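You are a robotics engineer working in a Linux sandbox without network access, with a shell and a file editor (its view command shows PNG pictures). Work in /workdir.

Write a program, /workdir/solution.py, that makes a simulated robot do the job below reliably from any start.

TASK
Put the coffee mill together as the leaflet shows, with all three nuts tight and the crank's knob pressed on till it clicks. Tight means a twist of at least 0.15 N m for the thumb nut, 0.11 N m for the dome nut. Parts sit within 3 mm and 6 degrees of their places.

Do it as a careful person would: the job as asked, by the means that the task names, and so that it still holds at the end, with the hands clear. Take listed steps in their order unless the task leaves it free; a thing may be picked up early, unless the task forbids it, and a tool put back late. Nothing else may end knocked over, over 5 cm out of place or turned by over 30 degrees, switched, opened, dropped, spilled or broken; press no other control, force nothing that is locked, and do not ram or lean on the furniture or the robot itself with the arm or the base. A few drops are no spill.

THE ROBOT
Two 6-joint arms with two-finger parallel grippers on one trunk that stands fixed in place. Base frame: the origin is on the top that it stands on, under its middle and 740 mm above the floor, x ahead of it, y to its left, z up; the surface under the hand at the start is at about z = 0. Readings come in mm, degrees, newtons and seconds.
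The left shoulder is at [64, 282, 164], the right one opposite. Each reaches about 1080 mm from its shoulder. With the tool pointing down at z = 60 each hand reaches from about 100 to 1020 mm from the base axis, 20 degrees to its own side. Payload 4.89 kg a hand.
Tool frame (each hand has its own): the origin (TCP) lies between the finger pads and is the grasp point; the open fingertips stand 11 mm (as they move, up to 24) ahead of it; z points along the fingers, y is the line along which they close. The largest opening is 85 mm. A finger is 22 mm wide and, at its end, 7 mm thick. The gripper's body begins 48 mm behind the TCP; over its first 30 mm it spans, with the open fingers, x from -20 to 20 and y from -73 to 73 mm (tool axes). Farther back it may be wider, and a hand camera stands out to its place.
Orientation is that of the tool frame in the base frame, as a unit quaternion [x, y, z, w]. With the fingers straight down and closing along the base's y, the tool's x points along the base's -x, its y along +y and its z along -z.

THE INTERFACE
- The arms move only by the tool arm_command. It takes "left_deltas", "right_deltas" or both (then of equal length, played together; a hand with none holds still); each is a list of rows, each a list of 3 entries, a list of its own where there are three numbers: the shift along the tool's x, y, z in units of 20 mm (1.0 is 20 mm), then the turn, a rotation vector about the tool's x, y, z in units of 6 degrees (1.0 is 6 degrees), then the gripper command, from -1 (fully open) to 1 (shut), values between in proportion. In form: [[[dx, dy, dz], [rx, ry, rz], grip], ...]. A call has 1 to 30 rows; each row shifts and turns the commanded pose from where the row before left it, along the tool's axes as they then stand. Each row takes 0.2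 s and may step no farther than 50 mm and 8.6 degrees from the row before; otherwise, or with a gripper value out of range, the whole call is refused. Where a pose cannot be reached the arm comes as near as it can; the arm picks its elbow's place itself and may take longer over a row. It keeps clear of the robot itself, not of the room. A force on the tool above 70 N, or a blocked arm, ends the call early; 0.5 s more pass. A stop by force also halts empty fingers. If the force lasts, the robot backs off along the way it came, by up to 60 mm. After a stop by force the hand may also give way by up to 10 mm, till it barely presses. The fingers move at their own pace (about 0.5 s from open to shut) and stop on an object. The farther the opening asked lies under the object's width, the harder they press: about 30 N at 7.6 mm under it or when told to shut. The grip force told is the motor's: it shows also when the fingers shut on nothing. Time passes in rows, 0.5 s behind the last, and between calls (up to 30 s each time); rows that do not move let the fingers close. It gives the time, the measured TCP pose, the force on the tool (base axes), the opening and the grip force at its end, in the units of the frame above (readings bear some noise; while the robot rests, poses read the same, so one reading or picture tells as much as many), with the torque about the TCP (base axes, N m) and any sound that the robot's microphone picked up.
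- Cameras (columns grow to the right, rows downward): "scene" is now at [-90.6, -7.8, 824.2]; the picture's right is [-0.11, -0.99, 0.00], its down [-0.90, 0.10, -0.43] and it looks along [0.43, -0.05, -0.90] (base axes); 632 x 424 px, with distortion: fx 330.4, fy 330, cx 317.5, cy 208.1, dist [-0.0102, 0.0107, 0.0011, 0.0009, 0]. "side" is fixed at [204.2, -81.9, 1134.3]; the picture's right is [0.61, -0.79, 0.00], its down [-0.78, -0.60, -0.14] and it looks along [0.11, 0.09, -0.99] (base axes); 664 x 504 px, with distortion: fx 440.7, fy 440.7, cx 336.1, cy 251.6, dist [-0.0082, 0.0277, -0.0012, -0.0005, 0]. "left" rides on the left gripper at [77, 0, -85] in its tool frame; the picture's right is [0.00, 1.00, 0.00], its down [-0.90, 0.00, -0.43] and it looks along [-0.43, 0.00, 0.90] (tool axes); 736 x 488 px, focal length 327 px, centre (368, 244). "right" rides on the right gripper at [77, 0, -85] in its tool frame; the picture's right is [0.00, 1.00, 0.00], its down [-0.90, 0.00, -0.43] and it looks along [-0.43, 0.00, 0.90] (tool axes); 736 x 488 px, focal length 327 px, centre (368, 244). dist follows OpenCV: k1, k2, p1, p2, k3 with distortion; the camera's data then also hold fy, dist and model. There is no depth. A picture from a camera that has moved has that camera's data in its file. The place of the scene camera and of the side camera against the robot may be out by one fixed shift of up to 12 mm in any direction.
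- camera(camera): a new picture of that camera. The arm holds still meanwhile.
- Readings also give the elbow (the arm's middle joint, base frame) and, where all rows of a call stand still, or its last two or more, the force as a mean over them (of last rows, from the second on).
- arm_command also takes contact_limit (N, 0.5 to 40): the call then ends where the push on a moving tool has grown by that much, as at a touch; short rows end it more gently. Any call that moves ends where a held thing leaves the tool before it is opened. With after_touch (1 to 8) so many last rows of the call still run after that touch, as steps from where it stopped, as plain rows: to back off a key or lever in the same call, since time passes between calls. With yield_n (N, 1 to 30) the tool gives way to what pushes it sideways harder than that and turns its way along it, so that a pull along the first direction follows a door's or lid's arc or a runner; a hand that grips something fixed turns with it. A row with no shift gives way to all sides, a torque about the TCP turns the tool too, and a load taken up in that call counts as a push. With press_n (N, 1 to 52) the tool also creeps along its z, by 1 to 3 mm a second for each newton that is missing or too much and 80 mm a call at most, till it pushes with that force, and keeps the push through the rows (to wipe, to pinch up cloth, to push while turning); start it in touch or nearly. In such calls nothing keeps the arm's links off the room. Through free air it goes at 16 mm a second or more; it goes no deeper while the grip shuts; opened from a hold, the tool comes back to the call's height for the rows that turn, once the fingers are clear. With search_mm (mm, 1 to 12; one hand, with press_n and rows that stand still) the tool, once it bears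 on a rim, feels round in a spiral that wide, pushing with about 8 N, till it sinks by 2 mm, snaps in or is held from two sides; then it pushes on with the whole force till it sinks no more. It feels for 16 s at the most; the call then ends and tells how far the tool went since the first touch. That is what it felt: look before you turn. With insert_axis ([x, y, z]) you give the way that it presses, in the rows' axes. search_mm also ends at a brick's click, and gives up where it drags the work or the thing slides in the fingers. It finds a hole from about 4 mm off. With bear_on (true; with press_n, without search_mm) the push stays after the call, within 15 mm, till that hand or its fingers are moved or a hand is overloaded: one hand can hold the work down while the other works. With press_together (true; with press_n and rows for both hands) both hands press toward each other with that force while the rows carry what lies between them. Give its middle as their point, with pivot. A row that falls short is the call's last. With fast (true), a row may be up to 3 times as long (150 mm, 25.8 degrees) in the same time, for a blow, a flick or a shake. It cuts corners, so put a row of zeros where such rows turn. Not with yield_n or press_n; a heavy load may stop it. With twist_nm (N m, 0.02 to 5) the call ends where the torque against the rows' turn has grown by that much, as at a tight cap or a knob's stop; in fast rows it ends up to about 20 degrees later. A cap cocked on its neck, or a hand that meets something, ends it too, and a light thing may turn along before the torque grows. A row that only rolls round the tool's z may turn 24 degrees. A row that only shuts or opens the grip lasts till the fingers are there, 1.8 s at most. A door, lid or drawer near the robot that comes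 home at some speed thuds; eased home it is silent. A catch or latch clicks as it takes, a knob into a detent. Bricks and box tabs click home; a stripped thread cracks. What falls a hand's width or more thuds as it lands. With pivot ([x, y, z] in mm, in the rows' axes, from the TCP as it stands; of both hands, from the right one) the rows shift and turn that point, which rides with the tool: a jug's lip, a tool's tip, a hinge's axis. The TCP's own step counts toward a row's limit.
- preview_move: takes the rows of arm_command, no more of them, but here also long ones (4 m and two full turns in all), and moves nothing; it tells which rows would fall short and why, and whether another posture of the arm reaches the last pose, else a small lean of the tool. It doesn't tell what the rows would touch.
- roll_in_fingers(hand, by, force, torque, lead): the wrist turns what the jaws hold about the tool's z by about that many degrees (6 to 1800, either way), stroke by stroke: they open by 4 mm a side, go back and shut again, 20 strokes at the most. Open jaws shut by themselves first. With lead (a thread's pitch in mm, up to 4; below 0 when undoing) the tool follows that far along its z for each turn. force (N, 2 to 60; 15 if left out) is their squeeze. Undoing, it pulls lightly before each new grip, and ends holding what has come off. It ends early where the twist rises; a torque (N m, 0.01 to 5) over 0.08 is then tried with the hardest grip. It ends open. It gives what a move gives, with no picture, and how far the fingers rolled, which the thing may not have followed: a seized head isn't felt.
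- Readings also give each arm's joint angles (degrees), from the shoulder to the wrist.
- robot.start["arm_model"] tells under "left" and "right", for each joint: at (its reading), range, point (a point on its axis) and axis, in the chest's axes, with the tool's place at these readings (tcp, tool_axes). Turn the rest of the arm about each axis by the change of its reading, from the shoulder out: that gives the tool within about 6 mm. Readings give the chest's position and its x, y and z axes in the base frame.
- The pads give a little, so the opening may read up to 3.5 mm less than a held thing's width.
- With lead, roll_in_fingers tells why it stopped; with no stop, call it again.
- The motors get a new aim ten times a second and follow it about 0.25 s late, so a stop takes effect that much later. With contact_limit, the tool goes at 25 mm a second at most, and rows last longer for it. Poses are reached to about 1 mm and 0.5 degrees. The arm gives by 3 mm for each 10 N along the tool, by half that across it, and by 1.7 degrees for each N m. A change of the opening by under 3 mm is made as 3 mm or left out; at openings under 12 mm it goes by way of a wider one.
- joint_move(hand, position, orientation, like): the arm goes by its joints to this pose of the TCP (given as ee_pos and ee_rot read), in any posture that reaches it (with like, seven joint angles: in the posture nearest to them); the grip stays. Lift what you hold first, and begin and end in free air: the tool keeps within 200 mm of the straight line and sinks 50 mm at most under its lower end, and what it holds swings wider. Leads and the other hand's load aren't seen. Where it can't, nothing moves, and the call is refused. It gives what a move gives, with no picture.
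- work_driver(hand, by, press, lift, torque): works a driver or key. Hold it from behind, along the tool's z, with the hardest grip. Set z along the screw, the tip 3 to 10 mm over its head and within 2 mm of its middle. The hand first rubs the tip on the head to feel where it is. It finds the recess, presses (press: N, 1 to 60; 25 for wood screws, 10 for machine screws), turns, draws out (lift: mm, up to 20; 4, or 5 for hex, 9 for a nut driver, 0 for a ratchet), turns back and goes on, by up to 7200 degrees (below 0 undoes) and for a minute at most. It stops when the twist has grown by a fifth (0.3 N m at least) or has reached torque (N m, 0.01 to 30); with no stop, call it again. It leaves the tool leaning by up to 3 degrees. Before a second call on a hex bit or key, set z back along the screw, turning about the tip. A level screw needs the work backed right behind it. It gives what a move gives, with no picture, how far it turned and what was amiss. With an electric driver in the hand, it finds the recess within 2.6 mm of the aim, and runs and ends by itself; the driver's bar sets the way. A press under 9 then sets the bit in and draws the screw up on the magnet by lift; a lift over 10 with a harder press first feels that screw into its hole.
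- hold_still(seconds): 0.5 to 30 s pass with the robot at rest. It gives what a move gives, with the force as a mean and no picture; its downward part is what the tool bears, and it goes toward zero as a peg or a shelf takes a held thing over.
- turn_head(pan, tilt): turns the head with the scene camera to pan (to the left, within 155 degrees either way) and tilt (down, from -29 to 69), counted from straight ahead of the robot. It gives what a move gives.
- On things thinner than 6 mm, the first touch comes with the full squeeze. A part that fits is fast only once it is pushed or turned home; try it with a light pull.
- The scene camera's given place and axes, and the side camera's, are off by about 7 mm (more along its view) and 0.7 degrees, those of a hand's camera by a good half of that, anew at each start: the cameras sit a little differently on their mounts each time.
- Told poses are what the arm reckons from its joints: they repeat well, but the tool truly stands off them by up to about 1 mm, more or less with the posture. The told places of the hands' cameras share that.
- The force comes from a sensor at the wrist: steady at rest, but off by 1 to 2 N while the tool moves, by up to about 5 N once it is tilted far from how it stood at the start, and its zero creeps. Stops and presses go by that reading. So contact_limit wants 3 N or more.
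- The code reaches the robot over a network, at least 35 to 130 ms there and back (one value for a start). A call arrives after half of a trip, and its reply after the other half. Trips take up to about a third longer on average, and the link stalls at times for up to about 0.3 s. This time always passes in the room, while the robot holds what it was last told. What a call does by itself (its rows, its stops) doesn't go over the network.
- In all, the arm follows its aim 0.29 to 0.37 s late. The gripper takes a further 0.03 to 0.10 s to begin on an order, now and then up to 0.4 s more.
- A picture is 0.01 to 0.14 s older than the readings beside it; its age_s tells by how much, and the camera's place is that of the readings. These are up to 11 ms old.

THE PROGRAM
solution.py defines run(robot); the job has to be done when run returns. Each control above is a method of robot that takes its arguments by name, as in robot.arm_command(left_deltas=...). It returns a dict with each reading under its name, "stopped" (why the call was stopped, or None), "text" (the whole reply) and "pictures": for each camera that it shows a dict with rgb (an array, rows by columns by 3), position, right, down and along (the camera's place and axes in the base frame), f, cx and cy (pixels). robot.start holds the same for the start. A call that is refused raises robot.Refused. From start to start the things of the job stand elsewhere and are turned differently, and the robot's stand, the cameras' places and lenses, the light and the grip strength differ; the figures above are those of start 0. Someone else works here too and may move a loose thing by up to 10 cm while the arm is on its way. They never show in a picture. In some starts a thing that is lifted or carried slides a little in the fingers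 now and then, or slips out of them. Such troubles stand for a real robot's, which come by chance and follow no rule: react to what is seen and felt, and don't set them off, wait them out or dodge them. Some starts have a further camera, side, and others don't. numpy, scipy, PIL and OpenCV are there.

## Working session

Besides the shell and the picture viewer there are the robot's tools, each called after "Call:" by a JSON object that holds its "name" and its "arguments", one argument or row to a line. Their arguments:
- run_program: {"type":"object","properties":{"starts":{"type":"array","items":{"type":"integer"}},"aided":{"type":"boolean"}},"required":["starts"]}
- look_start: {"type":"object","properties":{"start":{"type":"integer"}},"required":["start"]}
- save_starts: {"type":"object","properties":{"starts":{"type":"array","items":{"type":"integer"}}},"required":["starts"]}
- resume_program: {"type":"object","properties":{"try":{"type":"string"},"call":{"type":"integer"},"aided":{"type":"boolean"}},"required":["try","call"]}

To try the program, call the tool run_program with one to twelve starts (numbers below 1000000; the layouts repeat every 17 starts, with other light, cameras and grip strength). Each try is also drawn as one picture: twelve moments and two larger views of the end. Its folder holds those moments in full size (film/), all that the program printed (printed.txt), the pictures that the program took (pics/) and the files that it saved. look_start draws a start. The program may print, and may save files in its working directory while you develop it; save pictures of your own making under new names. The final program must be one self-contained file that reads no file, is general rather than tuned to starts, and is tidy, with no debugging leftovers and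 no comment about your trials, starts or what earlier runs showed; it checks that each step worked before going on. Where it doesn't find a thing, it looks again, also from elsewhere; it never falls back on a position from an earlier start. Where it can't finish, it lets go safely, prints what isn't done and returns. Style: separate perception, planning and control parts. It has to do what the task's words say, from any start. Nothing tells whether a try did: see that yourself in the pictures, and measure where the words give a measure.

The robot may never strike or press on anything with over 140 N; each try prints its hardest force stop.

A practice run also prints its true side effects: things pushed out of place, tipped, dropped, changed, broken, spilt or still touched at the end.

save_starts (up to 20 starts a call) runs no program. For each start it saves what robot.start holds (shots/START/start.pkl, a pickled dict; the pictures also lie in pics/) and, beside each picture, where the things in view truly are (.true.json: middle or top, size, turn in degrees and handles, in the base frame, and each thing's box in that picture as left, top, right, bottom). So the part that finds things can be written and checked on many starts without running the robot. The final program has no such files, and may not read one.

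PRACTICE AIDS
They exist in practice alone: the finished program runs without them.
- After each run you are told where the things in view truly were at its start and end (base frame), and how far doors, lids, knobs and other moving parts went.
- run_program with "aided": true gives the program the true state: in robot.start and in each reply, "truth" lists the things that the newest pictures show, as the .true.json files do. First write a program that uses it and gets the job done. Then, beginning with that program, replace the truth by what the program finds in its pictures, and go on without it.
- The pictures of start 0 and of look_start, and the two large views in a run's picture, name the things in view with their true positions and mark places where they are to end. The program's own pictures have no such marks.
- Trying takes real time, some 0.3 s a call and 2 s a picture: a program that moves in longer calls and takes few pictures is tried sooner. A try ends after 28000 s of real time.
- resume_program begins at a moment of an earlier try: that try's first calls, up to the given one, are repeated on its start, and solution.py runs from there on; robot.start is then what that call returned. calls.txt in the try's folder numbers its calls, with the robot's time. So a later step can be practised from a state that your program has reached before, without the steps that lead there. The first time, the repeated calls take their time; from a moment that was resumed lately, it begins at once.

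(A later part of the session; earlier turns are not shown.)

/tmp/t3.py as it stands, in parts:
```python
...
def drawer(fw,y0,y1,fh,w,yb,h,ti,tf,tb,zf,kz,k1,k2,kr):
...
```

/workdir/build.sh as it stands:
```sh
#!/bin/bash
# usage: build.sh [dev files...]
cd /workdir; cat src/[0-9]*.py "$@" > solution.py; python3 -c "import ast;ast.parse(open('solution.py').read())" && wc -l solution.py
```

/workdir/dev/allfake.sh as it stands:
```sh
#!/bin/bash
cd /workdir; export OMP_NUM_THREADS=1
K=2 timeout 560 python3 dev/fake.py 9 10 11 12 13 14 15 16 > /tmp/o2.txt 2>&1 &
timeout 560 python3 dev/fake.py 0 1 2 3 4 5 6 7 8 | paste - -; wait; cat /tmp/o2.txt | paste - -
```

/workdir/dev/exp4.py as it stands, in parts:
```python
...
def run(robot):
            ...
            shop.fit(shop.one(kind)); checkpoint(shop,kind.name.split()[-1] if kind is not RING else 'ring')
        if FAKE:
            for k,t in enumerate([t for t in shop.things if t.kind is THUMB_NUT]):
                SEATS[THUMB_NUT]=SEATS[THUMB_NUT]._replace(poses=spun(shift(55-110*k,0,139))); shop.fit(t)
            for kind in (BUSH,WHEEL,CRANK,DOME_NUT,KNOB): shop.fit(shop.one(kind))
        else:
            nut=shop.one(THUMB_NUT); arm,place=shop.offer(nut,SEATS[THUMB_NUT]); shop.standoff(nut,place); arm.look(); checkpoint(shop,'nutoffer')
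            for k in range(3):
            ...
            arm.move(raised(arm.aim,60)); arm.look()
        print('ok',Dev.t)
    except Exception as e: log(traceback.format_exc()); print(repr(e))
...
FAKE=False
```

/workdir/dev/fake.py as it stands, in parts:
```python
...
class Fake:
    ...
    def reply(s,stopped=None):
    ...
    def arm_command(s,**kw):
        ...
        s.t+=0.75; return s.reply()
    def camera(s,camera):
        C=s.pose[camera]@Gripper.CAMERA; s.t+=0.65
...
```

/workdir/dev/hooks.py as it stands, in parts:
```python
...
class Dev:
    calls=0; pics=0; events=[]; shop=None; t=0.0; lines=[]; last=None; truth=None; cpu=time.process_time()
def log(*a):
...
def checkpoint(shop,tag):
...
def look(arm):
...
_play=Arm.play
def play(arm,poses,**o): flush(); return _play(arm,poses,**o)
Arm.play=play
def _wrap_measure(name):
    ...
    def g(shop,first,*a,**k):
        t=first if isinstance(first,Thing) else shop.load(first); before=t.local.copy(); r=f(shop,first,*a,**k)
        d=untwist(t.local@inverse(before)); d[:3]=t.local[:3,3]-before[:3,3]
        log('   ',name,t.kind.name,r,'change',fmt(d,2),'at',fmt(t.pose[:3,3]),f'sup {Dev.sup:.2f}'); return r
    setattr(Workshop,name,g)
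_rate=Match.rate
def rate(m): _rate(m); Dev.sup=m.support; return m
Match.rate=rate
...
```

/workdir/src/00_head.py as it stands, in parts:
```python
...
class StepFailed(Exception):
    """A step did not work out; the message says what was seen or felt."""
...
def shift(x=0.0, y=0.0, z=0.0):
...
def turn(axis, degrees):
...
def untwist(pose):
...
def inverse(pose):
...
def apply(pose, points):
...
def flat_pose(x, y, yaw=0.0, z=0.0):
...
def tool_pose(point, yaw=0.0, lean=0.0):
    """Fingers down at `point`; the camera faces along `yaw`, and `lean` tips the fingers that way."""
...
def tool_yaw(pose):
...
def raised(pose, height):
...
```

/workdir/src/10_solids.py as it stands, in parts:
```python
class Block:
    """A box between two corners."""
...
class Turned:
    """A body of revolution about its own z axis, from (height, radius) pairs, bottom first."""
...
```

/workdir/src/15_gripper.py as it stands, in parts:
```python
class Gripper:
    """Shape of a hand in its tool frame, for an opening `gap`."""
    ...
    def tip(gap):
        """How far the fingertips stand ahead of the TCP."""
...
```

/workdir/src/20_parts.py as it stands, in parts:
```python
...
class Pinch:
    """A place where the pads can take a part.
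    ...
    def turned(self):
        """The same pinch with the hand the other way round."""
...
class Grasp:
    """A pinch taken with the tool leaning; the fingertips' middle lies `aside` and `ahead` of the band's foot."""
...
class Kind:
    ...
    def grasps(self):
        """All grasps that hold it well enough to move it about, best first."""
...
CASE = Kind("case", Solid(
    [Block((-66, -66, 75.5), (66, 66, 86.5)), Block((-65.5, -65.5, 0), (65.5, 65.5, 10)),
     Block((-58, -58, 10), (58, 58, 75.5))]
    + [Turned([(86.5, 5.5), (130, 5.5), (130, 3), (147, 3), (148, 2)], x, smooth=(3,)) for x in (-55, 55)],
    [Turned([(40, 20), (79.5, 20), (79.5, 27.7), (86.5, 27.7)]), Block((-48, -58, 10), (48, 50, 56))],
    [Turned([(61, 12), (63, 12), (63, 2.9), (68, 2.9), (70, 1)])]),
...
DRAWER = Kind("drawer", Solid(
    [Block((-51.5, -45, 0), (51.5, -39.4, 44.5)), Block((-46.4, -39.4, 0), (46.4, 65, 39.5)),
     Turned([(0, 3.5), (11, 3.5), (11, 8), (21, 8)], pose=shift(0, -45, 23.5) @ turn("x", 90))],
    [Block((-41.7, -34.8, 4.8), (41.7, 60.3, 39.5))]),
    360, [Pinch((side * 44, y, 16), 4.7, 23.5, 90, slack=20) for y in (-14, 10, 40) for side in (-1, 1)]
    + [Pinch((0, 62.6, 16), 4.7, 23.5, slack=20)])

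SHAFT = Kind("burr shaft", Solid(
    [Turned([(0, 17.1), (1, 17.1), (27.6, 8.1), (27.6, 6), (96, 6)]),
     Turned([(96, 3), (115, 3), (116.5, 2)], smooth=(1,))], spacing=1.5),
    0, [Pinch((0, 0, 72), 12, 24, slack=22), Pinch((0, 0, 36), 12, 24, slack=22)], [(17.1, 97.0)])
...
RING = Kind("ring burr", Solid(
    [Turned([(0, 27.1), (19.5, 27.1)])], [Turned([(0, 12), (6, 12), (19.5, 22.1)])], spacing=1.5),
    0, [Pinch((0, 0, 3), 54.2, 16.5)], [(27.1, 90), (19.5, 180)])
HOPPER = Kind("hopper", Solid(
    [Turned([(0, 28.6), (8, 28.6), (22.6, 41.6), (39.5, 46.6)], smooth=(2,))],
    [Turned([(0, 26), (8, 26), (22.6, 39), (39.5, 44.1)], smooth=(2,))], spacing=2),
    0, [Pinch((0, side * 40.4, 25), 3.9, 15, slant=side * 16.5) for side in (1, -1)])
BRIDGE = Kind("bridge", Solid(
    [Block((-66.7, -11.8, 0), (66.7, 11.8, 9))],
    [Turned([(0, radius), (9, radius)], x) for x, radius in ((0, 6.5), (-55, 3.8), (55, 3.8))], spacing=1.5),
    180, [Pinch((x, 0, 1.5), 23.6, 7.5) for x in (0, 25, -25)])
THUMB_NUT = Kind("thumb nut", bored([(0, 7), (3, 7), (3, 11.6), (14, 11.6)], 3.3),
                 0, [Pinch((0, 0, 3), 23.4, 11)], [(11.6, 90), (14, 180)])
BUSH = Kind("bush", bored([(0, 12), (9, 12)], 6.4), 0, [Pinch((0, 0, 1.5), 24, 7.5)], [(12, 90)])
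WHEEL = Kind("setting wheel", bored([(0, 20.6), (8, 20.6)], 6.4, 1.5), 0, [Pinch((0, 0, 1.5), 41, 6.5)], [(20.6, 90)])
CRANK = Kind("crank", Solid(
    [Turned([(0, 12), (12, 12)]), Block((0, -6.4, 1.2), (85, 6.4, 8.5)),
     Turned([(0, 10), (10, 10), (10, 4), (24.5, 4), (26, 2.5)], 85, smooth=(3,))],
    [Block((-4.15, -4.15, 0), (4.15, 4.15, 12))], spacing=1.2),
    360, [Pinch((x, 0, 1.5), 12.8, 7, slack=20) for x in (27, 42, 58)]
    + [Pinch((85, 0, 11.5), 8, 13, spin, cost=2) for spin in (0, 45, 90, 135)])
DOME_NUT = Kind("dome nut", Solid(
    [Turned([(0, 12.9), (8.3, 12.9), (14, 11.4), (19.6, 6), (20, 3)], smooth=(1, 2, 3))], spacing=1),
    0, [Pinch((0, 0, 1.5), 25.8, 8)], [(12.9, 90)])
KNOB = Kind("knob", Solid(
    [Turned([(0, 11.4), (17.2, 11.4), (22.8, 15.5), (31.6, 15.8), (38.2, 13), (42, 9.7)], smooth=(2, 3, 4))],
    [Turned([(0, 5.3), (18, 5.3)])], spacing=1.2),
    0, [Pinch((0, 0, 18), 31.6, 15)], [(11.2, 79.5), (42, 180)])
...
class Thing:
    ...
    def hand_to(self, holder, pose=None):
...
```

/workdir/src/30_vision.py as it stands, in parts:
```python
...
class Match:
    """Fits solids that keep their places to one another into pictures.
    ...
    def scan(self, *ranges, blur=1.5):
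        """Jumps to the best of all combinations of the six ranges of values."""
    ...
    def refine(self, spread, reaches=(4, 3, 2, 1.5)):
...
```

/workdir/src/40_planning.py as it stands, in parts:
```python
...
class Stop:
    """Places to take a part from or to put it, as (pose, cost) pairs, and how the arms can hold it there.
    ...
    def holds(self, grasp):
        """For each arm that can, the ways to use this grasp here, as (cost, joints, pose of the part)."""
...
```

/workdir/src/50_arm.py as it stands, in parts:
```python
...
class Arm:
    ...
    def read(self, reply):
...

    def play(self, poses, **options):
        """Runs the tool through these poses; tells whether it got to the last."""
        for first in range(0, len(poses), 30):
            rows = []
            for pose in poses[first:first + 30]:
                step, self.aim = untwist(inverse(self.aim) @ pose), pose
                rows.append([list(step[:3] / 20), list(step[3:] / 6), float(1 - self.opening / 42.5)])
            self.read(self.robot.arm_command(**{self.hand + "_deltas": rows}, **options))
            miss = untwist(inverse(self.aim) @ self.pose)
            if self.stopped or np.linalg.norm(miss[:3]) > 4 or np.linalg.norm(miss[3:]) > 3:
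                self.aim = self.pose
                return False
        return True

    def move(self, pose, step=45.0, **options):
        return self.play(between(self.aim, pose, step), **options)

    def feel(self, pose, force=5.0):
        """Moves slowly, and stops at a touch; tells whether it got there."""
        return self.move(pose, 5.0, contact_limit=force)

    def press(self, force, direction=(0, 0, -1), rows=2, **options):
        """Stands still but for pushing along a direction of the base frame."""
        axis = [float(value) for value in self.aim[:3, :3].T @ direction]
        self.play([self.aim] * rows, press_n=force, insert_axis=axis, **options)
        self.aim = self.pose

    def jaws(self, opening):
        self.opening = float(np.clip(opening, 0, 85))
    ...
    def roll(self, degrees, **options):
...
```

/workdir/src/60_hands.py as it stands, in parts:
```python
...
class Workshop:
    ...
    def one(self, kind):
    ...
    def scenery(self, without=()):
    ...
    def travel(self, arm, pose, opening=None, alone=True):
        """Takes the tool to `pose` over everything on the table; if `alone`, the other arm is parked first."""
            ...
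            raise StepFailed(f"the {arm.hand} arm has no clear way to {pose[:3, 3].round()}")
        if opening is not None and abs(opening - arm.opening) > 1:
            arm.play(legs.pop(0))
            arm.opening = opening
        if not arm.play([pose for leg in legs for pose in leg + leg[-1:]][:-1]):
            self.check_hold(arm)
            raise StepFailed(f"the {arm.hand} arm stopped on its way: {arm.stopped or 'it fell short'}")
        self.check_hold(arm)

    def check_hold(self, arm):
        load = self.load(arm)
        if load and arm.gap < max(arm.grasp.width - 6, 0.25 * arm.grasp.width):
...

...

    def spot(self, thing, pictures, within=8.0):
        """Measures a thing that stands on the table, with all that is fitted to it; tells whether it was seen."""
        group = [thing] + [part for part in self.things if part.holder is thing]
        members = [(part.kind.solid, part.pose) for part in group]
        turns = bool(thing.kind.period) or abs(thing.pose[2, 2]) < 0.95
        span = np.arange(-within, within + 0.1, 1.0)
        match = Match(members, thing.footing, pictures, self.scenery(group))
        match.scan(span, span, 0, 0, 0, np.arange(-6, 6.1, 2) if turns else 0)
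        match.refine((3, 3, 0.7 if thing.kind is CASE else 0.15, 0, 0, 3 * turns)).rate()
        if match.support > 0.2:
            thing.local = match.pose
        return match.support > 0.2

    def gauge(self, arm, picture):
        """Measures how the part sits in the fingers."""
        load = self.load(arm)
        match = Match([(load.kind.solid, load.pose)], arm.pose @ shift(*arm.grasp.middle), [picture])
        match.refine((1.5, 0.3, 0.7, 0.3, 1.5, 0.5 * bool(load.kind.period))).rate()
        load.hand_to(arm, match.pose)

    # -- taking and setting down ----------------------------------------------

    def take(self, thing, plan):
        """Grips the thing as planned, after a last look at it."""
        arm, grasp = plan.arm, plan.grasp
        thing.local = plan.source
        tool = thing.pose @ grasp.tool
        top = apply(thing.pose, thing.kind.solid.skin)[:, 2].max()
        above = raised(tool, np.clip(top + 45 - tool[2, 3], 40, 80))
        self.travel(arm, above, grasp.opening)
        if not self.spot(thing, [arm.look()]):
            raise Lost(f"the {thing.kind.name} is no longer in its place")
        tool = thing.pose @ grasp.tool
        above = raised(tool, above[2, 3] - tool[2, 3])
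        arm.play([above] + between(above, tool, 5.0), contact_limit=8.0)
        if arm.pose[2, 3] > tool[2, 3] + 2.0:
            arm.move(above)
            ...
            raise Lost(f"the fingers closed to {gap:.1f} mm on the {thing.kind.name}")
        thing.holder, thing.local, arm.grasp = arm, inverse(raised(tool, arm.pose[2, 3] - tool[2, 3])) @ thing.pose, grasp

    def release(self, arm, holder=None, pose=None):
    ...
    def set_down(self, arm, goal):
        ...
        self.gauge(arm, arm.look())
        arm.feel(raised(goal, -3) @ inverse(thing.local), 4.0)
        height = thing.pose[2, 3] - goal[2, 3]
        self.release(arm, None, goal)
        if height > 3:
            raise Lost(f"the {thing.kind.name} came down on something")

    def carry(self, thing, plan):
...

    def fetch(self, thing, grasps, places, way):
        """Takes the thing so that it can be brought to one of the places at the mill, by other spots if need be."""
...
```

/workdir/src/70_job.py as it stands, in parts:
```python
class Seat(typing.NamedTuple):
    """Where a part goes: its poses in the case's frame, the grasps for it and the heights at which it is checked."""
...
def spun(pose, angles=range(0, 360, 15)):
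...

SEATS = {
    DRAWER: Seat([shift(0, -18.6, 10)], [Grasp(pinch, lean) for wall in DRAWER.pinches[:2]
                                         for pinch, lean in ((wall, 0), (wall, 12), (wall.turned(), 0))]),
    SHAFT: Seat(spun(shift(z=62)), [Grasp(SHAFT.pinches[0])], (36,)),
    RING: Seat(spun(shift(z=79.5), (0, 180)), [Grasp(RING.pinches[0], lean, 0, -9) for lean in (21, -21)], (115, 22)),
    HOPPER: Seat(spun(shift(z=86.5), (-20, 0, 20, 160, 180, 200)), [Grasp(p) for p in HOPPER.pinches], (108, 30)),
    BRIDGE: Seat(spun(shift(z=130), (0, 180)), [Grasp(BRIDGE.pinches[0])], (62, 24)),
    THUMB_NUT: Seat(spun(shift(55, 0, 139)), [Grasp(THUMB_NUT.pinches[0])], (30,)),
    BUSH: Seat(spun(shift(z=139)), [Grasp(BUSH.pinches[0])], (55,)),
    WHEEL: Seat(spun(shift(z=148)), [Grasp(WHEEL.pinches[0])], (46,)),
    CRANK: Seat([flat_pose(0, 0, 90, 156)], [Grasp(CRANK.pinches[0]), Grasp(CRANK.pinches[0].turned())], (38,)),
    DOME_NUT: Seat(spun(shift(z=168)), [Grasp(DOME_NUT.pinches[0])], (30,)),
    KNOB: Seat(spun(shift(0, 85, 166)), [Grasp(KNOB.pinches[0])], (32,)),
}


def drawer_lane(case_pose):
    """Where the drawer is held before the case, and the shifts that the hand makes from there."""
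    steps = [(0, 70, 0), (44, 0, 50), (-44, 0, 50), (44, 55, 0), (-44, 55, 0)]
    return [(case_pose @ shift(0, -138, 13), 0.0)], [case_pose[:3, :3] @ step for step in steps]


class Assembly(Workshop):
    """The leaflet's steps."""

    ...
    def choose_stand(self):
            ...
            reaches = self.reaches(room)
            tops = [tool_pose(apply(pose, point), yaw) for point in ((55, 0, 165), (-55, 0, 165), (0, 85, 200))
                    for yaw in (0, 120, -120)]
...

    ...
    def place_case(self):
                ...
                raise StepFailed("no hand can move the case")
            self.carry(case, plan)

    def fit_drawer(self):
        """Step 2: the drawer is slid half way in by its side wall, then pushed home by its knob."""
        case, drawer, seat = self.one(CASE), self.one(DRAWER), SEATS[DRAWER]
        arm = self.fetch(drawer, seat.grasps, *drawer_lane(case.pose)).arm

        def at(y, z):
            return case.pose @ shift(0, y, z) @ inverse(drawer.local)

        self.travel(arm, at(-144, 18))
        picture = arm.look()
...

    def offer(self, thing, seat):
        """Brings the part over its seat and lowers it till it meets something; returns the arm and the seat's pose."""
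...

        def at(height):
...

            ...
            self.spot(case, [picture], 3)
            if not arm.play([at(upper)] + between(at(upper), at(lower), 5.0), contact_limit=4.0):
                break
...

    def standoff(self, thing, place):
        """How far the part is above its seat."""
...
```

View /workdir/v/a.png

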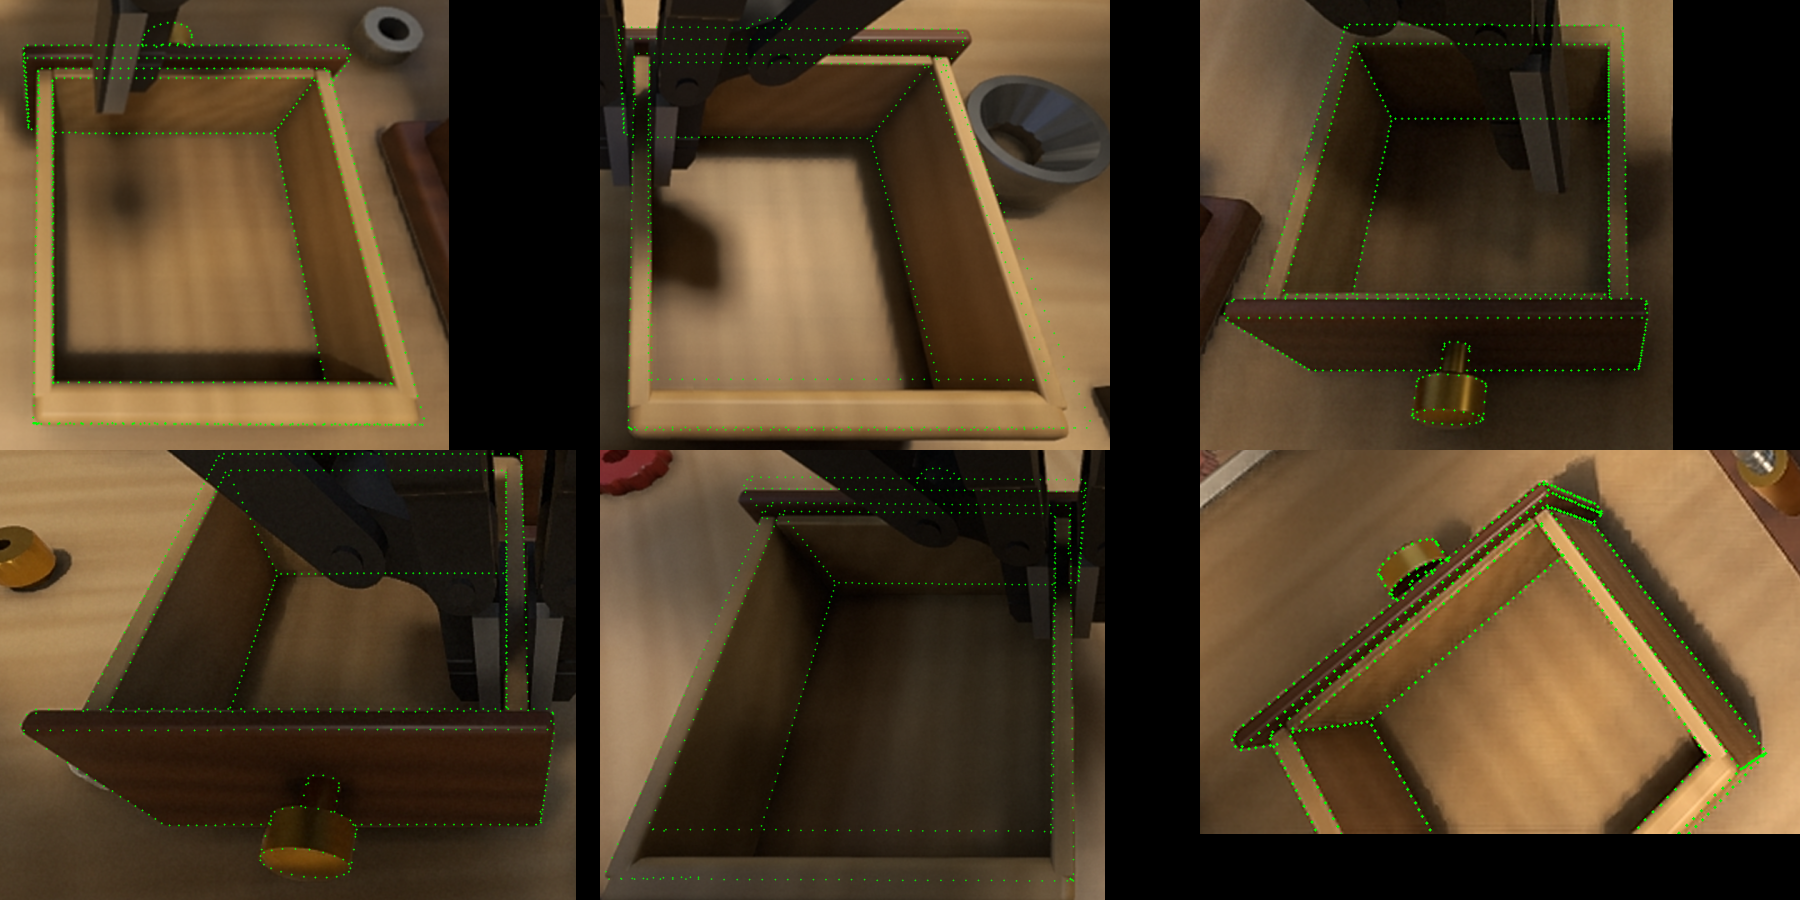

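```bash
cd /workdir; python3 - <<'E'
def sub(f,*pairs):
    s=open(f).read()
    for a,b in zip(pairs[::2],pairs[1::2]):
        assert a in s,(f,a); s=s.replace(a,b)
    open(f,'w').write(s)
open('dev/sub.py','w').write('''def sub(f,*pairs):
    s=open(f).read()
    for a,b in zip(pairs[::2],pairs[1::2]):
        assert a in s,(f,a); s=s.replace(a,b)
    open(f,'w').write(s)
def between(f,a,b,new):
    s=open(f).read(); i=s.index(a); j=len(s) if b is None else s.index(b,i+1); open(f,'w').write(s[:i]+new+s[j:])
''')
exec(open('dev/sub.py').read())
sub('src/20_parts.py','''Block((-65.5, -65.5, 0), (65.5, 65.5, 10)),
     Block((-58, -58, 10), (58, 58, 75.5))]''','''Block((-65.2, -65.2, 0), (65.2, 65.2, 15)),
     Block((-58, -58, 15), (58, 58, 75.5))]''','Block((-48, -58, 10), (48, 50, 56))','Block((-48, -58, 15), (48, 50, 56))',
'''[Block((-51.5, -45, 0), (51.5, -39.4, 44.5)), Block((-46.4, -39.4, 0), (46.4, 65, 39.5)),
     Turned([(0, 3.5), (11, 3.5), (11, 8), (21, 8)], pose=shift(0, -45, 23.5) @ turn("x", 90))],
    [Block((-41.7, -34.8, 4.8), (41.7, 60.3, 39.5))]),''','''[Block((-51.4, -45, 0), (51.4, -40, 44.5)), Block((-46.7, -40, 0), (46.7, 64.3, 39)),
     Turned([(0, 3.5), (10.8, 3.5), (10.8, 8.7), (20, 8.7)], pose=shift(0, -45, 23.5) @ turn("x", 90))],
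    [Block((-42, -36.2, 4), (42, 55, 39))]),''',
'''Pinch((side * 44, y, 16), 4.7, 23.5, 90, slack=20) for y in (-14, 10, 40) for side in (-1, 1)]
    + [Pinch((0, 62.6, 16), 4.7, 23.5, slack=20)])''','''Pinch((side * 44.35, y, 16), 4.7, 23, 90, slack=20) for y in (-6, 15, 36) for side in (-1, 1)])''')
between('src/50_arm.py','    def play(','    def press(','''    def play(self, poses, **options):
        """Runs the tool through these poses; tells whether it got to the last."""
        for first in range(0, len(poses), 30):
            rows = []
            for pose in poses[first:first + 30]:
                step, self.aim = untwist(inverse(self.aim) @ pose), pose
                rows.append([list(step[:3] / 20), list(step[3:] / 6), float(1 - self.opening / 42.5)])
            self.read(self.robot.arm_command(**{self.hand + "_deltas": rows}, **options))
            miss = untwist(inverse(self.aim) @ self.pose)
            slack = 1 + np.abs(rows[-1][:2]).max()
            if self.stopped or np.linalg.norm(miss[:3]) > 3.5 * slack or np.linalg.norm(miss[3:]) > 2.5 * slack:
                self.aim = self.pose
                return False
        return True

    def move(self, pose, step=40.0):
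        return self.play(between(self.aim, pose, step) + [pose])

    def feel(self, *poses, force=5.0, step=5.0):
        """Moves slowly through the poses and stops at a touch; tells whether it got to the last.

        The tool rests a little off its aim; the same offset is taken out of the new aims.
        """
        lag = self.aim[:3, 3] - self.pose[:3, 3]
        stops = [self.aim] + [shift(*lag) @ pose for pose in poses]
        return self.play([pose for a, b in zip(stops, stops[1:]) for pose in between(a, b, step)], contact_limit=force)

''')
between('src/60_hands.py','        if opening is not None and abs','    def check_hold','''        if opening is not None and abs(opening - arm.opening) > 1:
            if legs[0][-1][2, 3] > arm.aim[2, 3] + 2:
                arm.play(legs.pop(0))
            arm.opening = opening
        if not arm.play([pose for leg in legs for pose in leg + leg[-1:]] + [pose]):
            self.check_hold(arm)
            raise StepFailed(f"the {arm.hand} arm stopped on its way: {arm.stopped or 'it fell short'}")
        self.check_hold(arm)

''')
between('src/60_hands.py','    def spot(','    # -- taking','''    def spot(self, thing, pictures, within=8.0):
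        """Measures a thing that stands on the table, with all that is fitted to it; tells whether it was seen."""
        group = [thing] + [part for part in self.things if part.holder is thing]
        members = [(part.kind.solid, part.pose) for part in group]
        turns = bool(thing.kind.period) or abs(thing.pose[2, 2]) < 0.95
        span = np.arange(-within, within + 0.1, 1.0)
        match = Match(members, thing.footing, pictures, self.scenery(group))
        match.scan(span, span, 0, 0, 0, np.linspace(-0.8, 0.8, 7) * within if turns else 0)
        match.refine((2, 2, 0.5 if thing.kind is CASE else 0.15, 0, 0, 2 * turns)).rate()
        seen = match.support > 0.35 and match.share > 0.1
        if seen:
            thing.local = match.pose
        return seen

    def gauge(self, arm, picture):
        """Measures how the part sits in the fingers; tells whether it was seen there."""
        load = self.load(arm)
        members, frame = [(load.kind.solid, load.pose)], arm.pose @ shift(*arm.grasp.middle)
        spin = bool(load.kind.period)
        span = np.arange(-3, 3.1, 0.5)
        firm = Match(members, frame, [picture]).scan(span, 0, 0, 0, 0, 0, blur=1.0)
        firm.refine((1, 0.2, 0.15, 0.2, 0.2, 0.3 * spin), (3, 2, 2, 1.5)).rate()
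        slid = Match(members, frame, [picture])
        slid.scan(3 * span, 0, np.arange(-3, 12.1, 1.0), 0, np.arange(-16, 16.1, 2.0), 0)
        slid.refine((1.5, 0.3, 1.5, 1.0, 2.0, 0.5 * spin)).rate()
        match = slid if slid.support > firm.support + 0.08 else firm
        if match.support > 0.3:
            load.hand_to(arm, match.pose)
        return match.support > 0.3

''')
sub('src/60_hands.py','''        above = raised(tool, above[2, 3] - tool[2, 3])
        arm.play([above] + between(above, tool, 5.0), contact_limit=8.0)
''','''        above = raised(tool, above[2, 3] - tool[2, 3])
        arm.feel(above, tool, force=8.0)
''','''        thing.holder, thing.local, arm.grasp = arm, inverse(raised(tool, arm.pose[2, 3] - tool[2, 3])) @ thing.pose, grasp
''','''        off = apply(inverse(arm.pose), tool[:3, 3])
        thing.holder, thing.local, arm.grasp = arm, shift(off[0], 0, off[2]) @ inverse(grasp.tool), grasp
''','''        arm.feel(raised(goal, -3) @ inverse(thing.local), 4.0)
''','''        arm.feel(raised(goal, 12) @ inverse(thing.local), raised(goal, -2) @ inverse(thing.local),
                 force=8.0 if thing.kind is CASE else 4.0)
''','if height > 3:','if height > 6:')
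between('src/70_job.py','SEATS = {','class Assembly','''SEATS = {
    DRAWER: Seat([shift(0, -18, 15)], [Grasp(wall.turned(), -20, 0, 2) for wall in DRAWER.pinches[:2]]),
    SHAFT: Seat(spun(shift(z=62)), [Grasp(SHAFT.pinches[0])], (34,)),
    RING: Seat(spun(shift(z=79.5), (0, 180)), [Grasp(RING.pinches[0], -21, 0, -9)], (112, 20)),
    HOPPER: Seat(spun(shift(z=86.5), (-20, 0, 20, 160, 180, 200)), [Grasp(p) for p in HOPPER.pinches], (106, 26)),
    BRIDGE: Seat(spun(shift(z=130), (0, 180)), [Grasp(BRIDGE.pinches[0])], (60, 24)),
    THUMB_NUT: Seat(spun(shift(55, 0, 139)), [Grasp(THUMB_NUT.pinches[0])], (22,)),
    BUSH: Seat(spun(shift(z=139)), [Grasp(BUSH.pinches[0])], (50,)),
    WHEEL: Seat(spun(shift(z=148)), [Grasp(WHEEL.pinches[0])], (42,)),
    CRANK: Seat([flat_pose(0, 0, 90, 156)], [Grasp(CRANK.pinches[0]), Grasp(CRANK.pinches[0].turned())], (34,)),
    DOME_NUT: Seat(spun(shift(z=168)), [Grasp(DOME_NUT.pinches[0])], (22,)),
    KNOB: Seat(spun(shift(0, 85, 166)), [Grasp(KNOB.pinches[0])], (28,)),
}


def drawer_lane(case_pose):
    """Where the drawer is held before the case, and the shifts that the hand makes from there."""
    steps = [(0, 65, 0), (44, -20, 50), (-44, -20, 50), (44, 55, 0), (-44, 55, 0)]
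    return [(case_pose @ shift(0, -138, 16), 0.0)], [case_pose[:3, :3] @ step for step in steps]


''')
between('src/70_job.py','            tops = [','            places, way','''            works = [Stop([(pose @ place, 0.0) for place in SEATS[kind].poses[::3]], room, reaches)
                     .holds(SEATS[kind].grasps[0]) for kind in (RING, THUMB_NUT, KNOB)]
            if any(sum(min(hold[0] for hold in holds) < 1.5 for holds in work.values()) < 2 for work in works):
                continue
''')
sub('src/70_job.py','''            self.carry(case, plan)
''','''            self.carry(case, plan)
            self.inspect(plan.arm)

    def inspect(self, arm):
        """Measures the mill from above."""
        case = self.one(CASE)
        self.travel(arm, tool_pose((*case.pose[:2, 3], 225), tool_yaw(arm.aim)))
        picture = arm.look()
        self.spot(case, [picture])
        return picture
''')
between('src/70_job.py','        self.travel(arm, at(-144, 18))','    def offer','''        self.travel(arm, at(-140, 22))
        picture = arm.look()
        self.gauge(arm, picture)
        self.spot(case, [picture], 2)
        arm.feel(at(-140, 16), at(-135, 16))
        arm.feel(at(-132, 16), at(-76, 16), force=7.0)
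        arm.look()
        self.release(arm)
        upright = (inverse(case.pose) @ arm.aim) * [1, 1, 1, 0] + shift() * [0, 0, 0, 1]
        pusher = [case.pose @ shift(0, y, 33) @ upright @ shift(z=-Gripper.tip(0)) for y in (-161, -92)]
        self.travel(arm, pusher[0], 0)
        arm.look()
        arm.feel(pusher[1], force=8.0)
        drawer.hand_to(case, case.pose @ seat.poses[0])
        arm.move(shift(*case.pose[:3, :3] @ (0, -45, 45)) @ arm.aim)
        self.spot(case, [arm.look()])
        self.reserved = []

''')
sub('src/70_job.py','arm.play([at(upper)] + between(at(upper), at(lower), 5.0), contact_limit=4.0)','arm.feel(at(upper - 3), at(lower), force=4.0)')
sub('dev/hooks.py',"f'sup {Dev.sup:.2f}')","'sup',*[f'{a:.2f}/{b:.2f}' for a,b in Dev.sup])","before=t.local.copy();","before=t.local.copy(); Dev.sup=[];","Dev.sup=m.support","Dev.sup.append((m.support,m.share))","calls=0;","calls=0; sup=[];")
E
./build.sh dev/hooks.py dev/exp4.py; dev/allfake.sh
```

```text
1582 solution.py
0 ok 436.99999999998977	   cpu 37
1 ok 349.69999999999317	   cpu 18
2 ok 388.5499999999916	   cpu 16
3 ok 333.8999999999937	   cpu 16
4 StepFailed('no hand can get at the bridge')	   cpu 15
5 ok 352.89999999999316	   cpu 13
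6 ok 366.14999999999253	   cpu 19
7 StepFailed('no hand can get at the bridge')	   cpu 24
8 ok 402.0999999999908	   cpu 19
9 StepFailed('no hand can get at the setting wheel')	   cpu 18
10 ok 373.5499999999921	   cpu 19
11 ok 407.9999999999908	   cpu 25
12 StepFailed('the right arm has no clear way to [320. -27. 216.]')	   cpu 12
13 ok 351.19999999999317	   cpu 15
14 AssertionError(('no ik on way', 'right', array([[ 4.69846310e-01,  8.66025404e-01,  1.71010072e-01,	         2.35362187e+02],
       [ 8.13797681e-01, -5.00000000e-01,  2.96198133e-01,	        -1.46596993e+02],
       [ 3.42020143e-01, -1.42882693e-16, -9.39692621e-01,	         5.57370980e+01],
       [ 0.00000000e+00,  0.00000000e+00,  0.00000000e+00,	         1.00000000e+00]])))
   cpu 4	15 ok 383.54999999999177
   cpu 28	16 ok 389.74999999999153
   cpu 19	
```

```bash
cd /workdir; cat >> src/70_job.py <<'E'

    def screw_on(self, thing, seat, torque):
        case = self.one(CASE)
        arm, place = self.offer(thing, seat)
        self.standoff(thing, place)
        arm.look()
        for _ in range(3):
            arm.roll(1800, force=15, torque=torque, lead=1.0)
            self.standoff(thing, place)
            arm.look()
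            if "twist" in arm.text or "tight" in arm.text:
                break
        thing.hand_to(case, case.pose @ place)
        arm.move(raised(arm.aim, 60))
        self.spot(case, [arm.look()])

    def fit_knob(self):
        case, knob = self.one(CASE), self.one(KNOB)
        arm, place = self.offer(knob, SEATS[KNOB])
        self.standoff(knob, place)
        arm.look()
        for force in (10, 20, 30):
            arm.press(force, rows=4)
            self.standoff(knob, place)
        arm.look()
        self.release(arm, case, case.pose @ place)
        arm.move(raised(arm.aim, 60))
        self.spot(case, [arm.look()])
E
python3 - <<'E'
exec(open('/workdir/dev/sub.py').read())
between('/workdir/dev/exp4.py','        if FAKE:',"        print('ok'",'''        for k,t in enumerate([t for t in shop.things if t.kind is THUMB_NUT]):
            shop.screw_on(t,SEATS[THUMB_NUT]._replace(poses=spun(shift(55-110*k,0,139))),0.22); checkpoint(shop,f'nut{k}')
        for kind in (BUSH,WHEEL,CRANK): shop.fit(shop.one(kind)); checkpoint(shop,kind.name.split()[-1])
        shop.screw_on(shop.one(DOME_NUT),SEATS[DOME_NUT],0.16); checkpoint(shop,'dome'); shop.fit_knob()
''')
sub('/workdir/dev/fake.py',"    def camera(","    def roll_in_fingers(s,hand,**kw): s.t+=30; s.gap[hand]+=8; return {**s.reply(),'text':'twist'}\n    def camera(")
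E
./build.sh dev/hooks.py dev/exp4.py; python3 dev/fake.py 3
```

```text
1604 solution.py
3 ok 428.2999999999932
   cpu 22
```

Call:
{"name": "run_program", "arguments": {
  "starts": [1,3,5,13],
  "aided": true
}}

```text
start 1: the program ran to its end; ended at 743 s after 199 calls; force stops 0; side effects: none; picture: runs/012_start1/film.png
truly, at the start (base frame, mm): coffee mill case middle [333.0, -72.0, 74.0], turned -97.0 degrees; grounds drawer middle [374.0, 89.0, 23.0], turned 87.0 degrees; burr shaft middle [329.0, -273.0, 58.0], turned 61.0 degrees; ring burr middle [150.0, 50.0, 10.0], turned 44.0 degrees; copper hopper middle [524.0, -351.0, 20.0], turned -133.0 degrees; mill bridge middle [252.0, 116.0, 5.0], turned -85.0 degrees; nylon bush middle [451.0, -12.0, 5.0], turned 54.0 degrees; setting wheel middle [208.0, -305.0, 4.0], turned -131.0 degrees; mill crank middle [125.0, 178.0, 13.0], turned -52.0 degrees; thumb nut middle [439.0, 193.0, 7.0], turned 86.0 degrees; thumb nut middle [304.0, 254.0, 7.0], turned -147.0 degrees; dome nut middle [219.0, -198.0, 10.0], turned -88.0 degrees; crank knob middle [322.0, -354.0, 15.0], turned -60.0 degrees; mill leaflet middle [623.0, -26.0, 133.0], turned -88.0 degrees
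truly, at the end (base frame, mm): coffee mill case middle [334.0, -75.0, 74.0], turned -98.0 degrees; grounds drawer middle [256.0, -64.0, 35.0], turned -98.0 degrees; burr shaft middle [333.0, -75.0, 121.0], turned -70.0 degrees; ring burr middle [334.0, -75.0, 90.0], turned -38.0 degrees; copper hopper middle [334.0, -75.0, 107.0], turned -68.0 degrees; mill bridge middle [334.0, -74.0, 135.0], turned -98.0 degrees; nylon bush middle [333.0, -75.0, 144.0], turned 32.0 degrees; setting wheel middle [333.0, -75.0, 152.0], turned -121.0 degrees; mill crank middle [294.0, -89.0, 169.0], turned -160.0 degrees; thumb nut middle [326.0, -130.0, 146.0], turned 16.0 degrees; thumb nut middle [60.0, 6.0, 11.0], turned -10.0 degrees; dome nut middle [333.0, -75.0, 181.0], turned -22.0 degrees; crank knob middle [322.0, -354.0, 15.0], turned -60.0 degrees; spacer sleeve middle [445.0, 485.0, 22.0], turned 90.0 degrees; espresso coffee pod middle [345.0, 433.0, 22.0], turned -64.0 degrees; espresso coffee pod middle [345.0, 515.0, 22.0], turned -81.0 degrees
StepFailed('the right arm stopped on its way: stopped in row 18 (right hand): the arm was blocked (hand on something outside); the commanded pose is now the measured one')

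start 3: the program ran to its end; ended at 53 s after 18 calls; force stops 0; side effects: none; picture: runs/012_start3/film.png
truly, at the start (base frame, mm): coffee mill case middle [346.0, 45.0, 74.0], turned -99.0 degrees; grounds drawer middle [192.0, 4.0, 23.0], turned 178.0 degrees; burr shaft middle [87.0, -37.0, 58.0], turned -69.0 degrees; ring burr middle [418.0, 175.0, 10.0], turned -77.0 degrees; copper hopper middle [435.0, -94.0, 20.0], turned -91.0 degrees; mill bridge middle [426.0, 444.0, 5.0], turned 3.0 degrees; nylon bush middle [202.0, 153.0, 5.0], turned -90.0 degrees; setting wheel middle [335.0, -199.0, 4.0], turned 146.0 degrees; mill crank middle [168.0, 252.0, 13.0], turned 173.0 degrees; thumb nut middle [377.0, 382.0, 7.0], turned 9.0 degrees; thumb nut middle [300.0, 209.0, 7.0], turned 30.0 degrees; dome nut middle [457.0, -181.0, 10.0], turned -179.0 degrees; crank knob middle [186.0, -221.0, 15.0], turned 17.0 degrees; spacer sleeve middle [445.0, 585.0, 22.0], turned 90.0 degrees; mill leaflet middle [623.0, 61.0, 133.0], turned -88.0 degrees; carousel leaflet middle [636.0, 840.0, 133.0], turned -90.0 degrees
truly, at the end (base frame, mm): coffee mill case middle [346.0, 45.0, 74.0], turned -99.0 degrees; grounds drawer middle [221.0, 88.0, 23.0], turned 178.0 degrees; burr shaft middle [87.0, -37.0, 58.0], turned -69.0 degrees; ring burr middle [418.0, 175.0, 10.0], turned -77.0 degrees; copper hopper middle [435.0, -94.0, 20.0], turned -91.0 degrees; mill bridge middle [426.0, 444.0, 5.0], turned 3.0 degrees; nylon bush middle [202.0, 153.0, 5.0], turned -90.0 degrees; setting wheel middle [335.0, -199.0, 4.0], turned 146.0 degrees; mill crank middle [168.0, 252.0, 13.0], turned 173.0 degrees; thumb nut middle [377.0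, 382.0, 7.0], turned 9.0 degrees; thumb nut middle [300.0, 209.0, 7.0], turned 30.0 degrees; dome nut middle [457.0, -181.0, 10.0], turned -179.0 degrees; crank knob middle [186.0, -221.0, 15.0], turned 17.0 degrees; espresso coffee pod middle [345.0, 533.0, 22.0], turned -64.0 degrees; spacer sleeve middle [445.0, 585.0, 22.0], turned 90.0 degrees; espresso coffee pod middle [345.0, 615.0, 22.0], turned -81.0 degrees
Lost('the drawer is no longer in its place')

start 5: the program ran to its end; ended at 528 s after 173 calls; force stops 0; side effects: none; picture: runs/012_start5/film.png
truly, at the start (base frame, mm): coffee mill case middle [346.0, -7.0, 74.0], turned 57.0 degrees; grounds drawer middle [81.0, 187.0, 23.0], turned 47.0 degrees; burr shaft middle [399.0, -381.0, 58.0], turned -173.0 degrees; ring burr middle [234.0, -341.0, 10.0], turned -92.0 degrees; copper hopper middle [386.0, -177.0, 20.0], turned -77.0 degrees; mill bridge middle [496.0, 263.0, 5.0], turned 63.0 degrees; nylon bush middle [374.0, 123.0, 5.0], turned 12.0 degrees; setting wheel middle [198.0, -75.0, 4.0], turned -136.0 degrees; mill crank middle [321.0, 233.0, 13.0], turned 74.0 degrees; thumb nut middle [472.0, 49.0, 7.0], turned 27.0 degrees; thumb nut middle [223.0, 10.0, 7.0], turned 89.0 degrees; dome nut middle [224.0, -160.0, 10.0], turned 116.0 degrees; crank knob middle [478.0, -320.0, 15.0], turned 117.0 degrees; mill leaflet middle [619.0, -90.0, 133.0], turned -90.0 degrees
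truly, at the end (base frame, mm): coffee mill case middle [340.0, 3.0, 74.0], turned 11.0 degrees; grounds drawer middle [343.0, -16.0, 37.0], turned 11.0 degrees; burr shaft middle [340.0, 2.0, 121.0], turned -141.0 degrees; ring burr middle [340.0, 3.0, 90.0], turned -109.0 degrees; copper hopper middle [341.0, 2.0, 107.0], turned -49.0 degrees; mill bridge middle [340.0, 3.0, 135.0], turned 11.0 degrees; nylon bush middle [340.0, 2.0, 144.0], turned -19.0 degrees; setting wheel middle [340.0, 2.0, 152.0], turned -145.0 degrees; mill crank middle [356.0, 108.0, 13.0], turned -169.0 degrees; thumb nut middle [429.0, 80.0, 7.0], turned -32.0 degrees; thumb nut middle [286.0, -8.0, 146.0], turned 59.0 degrees; dome nut middle [224.0, -160.0, 10.0], turned 116.0 degrees; crank knob middle [478.0, -320.0, 15.0], turned 117.0 degrees; spacer sleeve middle [445.0, 435.0, 22.0], turned 90.0 degrees; espresso coffee pod middle [345.0, 465.0, 22.0], turned -81.0 degrees; espresso coffee pod middle [345.0, 383.0, 22.0], turned -64.0 degrees
StepFailed('the right arm stopped on its way: it fell short')

start 13: the program ran to its end; ended at 171 s after 85 calls; force stops 0; side effects: none; picture: runs/012_start13/film.png
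truly, at the start (base frame, mm): coffee mill case middle [264.0, -35.0, 74.0], turned 92.0 degrees; grounds drawer middle [334.0, 109.0, 23.0], turned -93.0 degrees; burr shaft middle [135.0, -109.0, 58.0], turned -37.0 degrees; ring burr middle [465.0, -393.0, 10.0], turned -6.0 degrees; copper hopper middle [443.0, -103.0, 20.0], turned -87.0 degrees; mill bridge middle [395.0, 289.0, 5.0], turned 165.0 degrees; nylon bush middle [154.0, 172.0, 5.0], turned 18.0 degrees; setting wheel middle [326.0, -241.0, 4.0], turned -92.0 degrees; mill crank middle [106.0, 252.0, 13.0], turned 156.0 degrees; thumb nut middle [371.0, 204.0, 7.0], turned 45.0 degrees; thumb nut middle [413.0, 1.0, 7.0], turned -5.0 degrees; dome nut middle [394.0, -291.0, 10.0], turned 159.0 degrees; crank knob middle [337.0, -175.0, 15.0], turned 0.0 degrees; mill leaflet middle [614.0, 26.0, 133.0], turned -89.0 degrees
truly, at the end (base frame, mm): coffee mill case middle [302.0, -46.0, 74.0], turned 167.0 degrees; grounds drawer middle [319.0, 28.0, 36.0], turned 167.0 degrees; burr shaft middle [301.0, -46.0, 120.0], turned -54.0 degrees; ring burr middle [302.0, -46.0, 90.0], turned 2.0 degrees; copper hopper middle [302.0, -45.0, 107.0], turned -89.0 degrees; mill bridge middle [396.0, 288.0, 5.0], turned 169.0 degrees; nylon bush middle [154.0, 172.0, 5.0], turned 18.0 degrees; setting wheel middle [326.0, -241.0, 4.0], turned -92.0 degrees; mill crank middle [106.0, 252.0, 13.0], turned 156.0 degrees; thumb nut middle [371.0, 204.0, 7.0], turned 45.0 degrees; thumb nut middle [413.0, 1.0, 7.0], turned -5.0 degrees; dome nut middle [394.0, -291.0, 10.0], turned 159.0 degrees; crank knob middle [337.0, -175.0, 15.0], turned 0.0 degrees; espresso coffee pod middle [345.0, 433.0, 22.0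], turned -64.0 degrees; espresso coffee pod middle [260.0, 433.0, 22.0], turned -98.0 degrees; spacer sleeve middle [445.0, 485.0, 22.0], turned 90.0 degrees
Lost('the bridge slipped out of the fingers')
```

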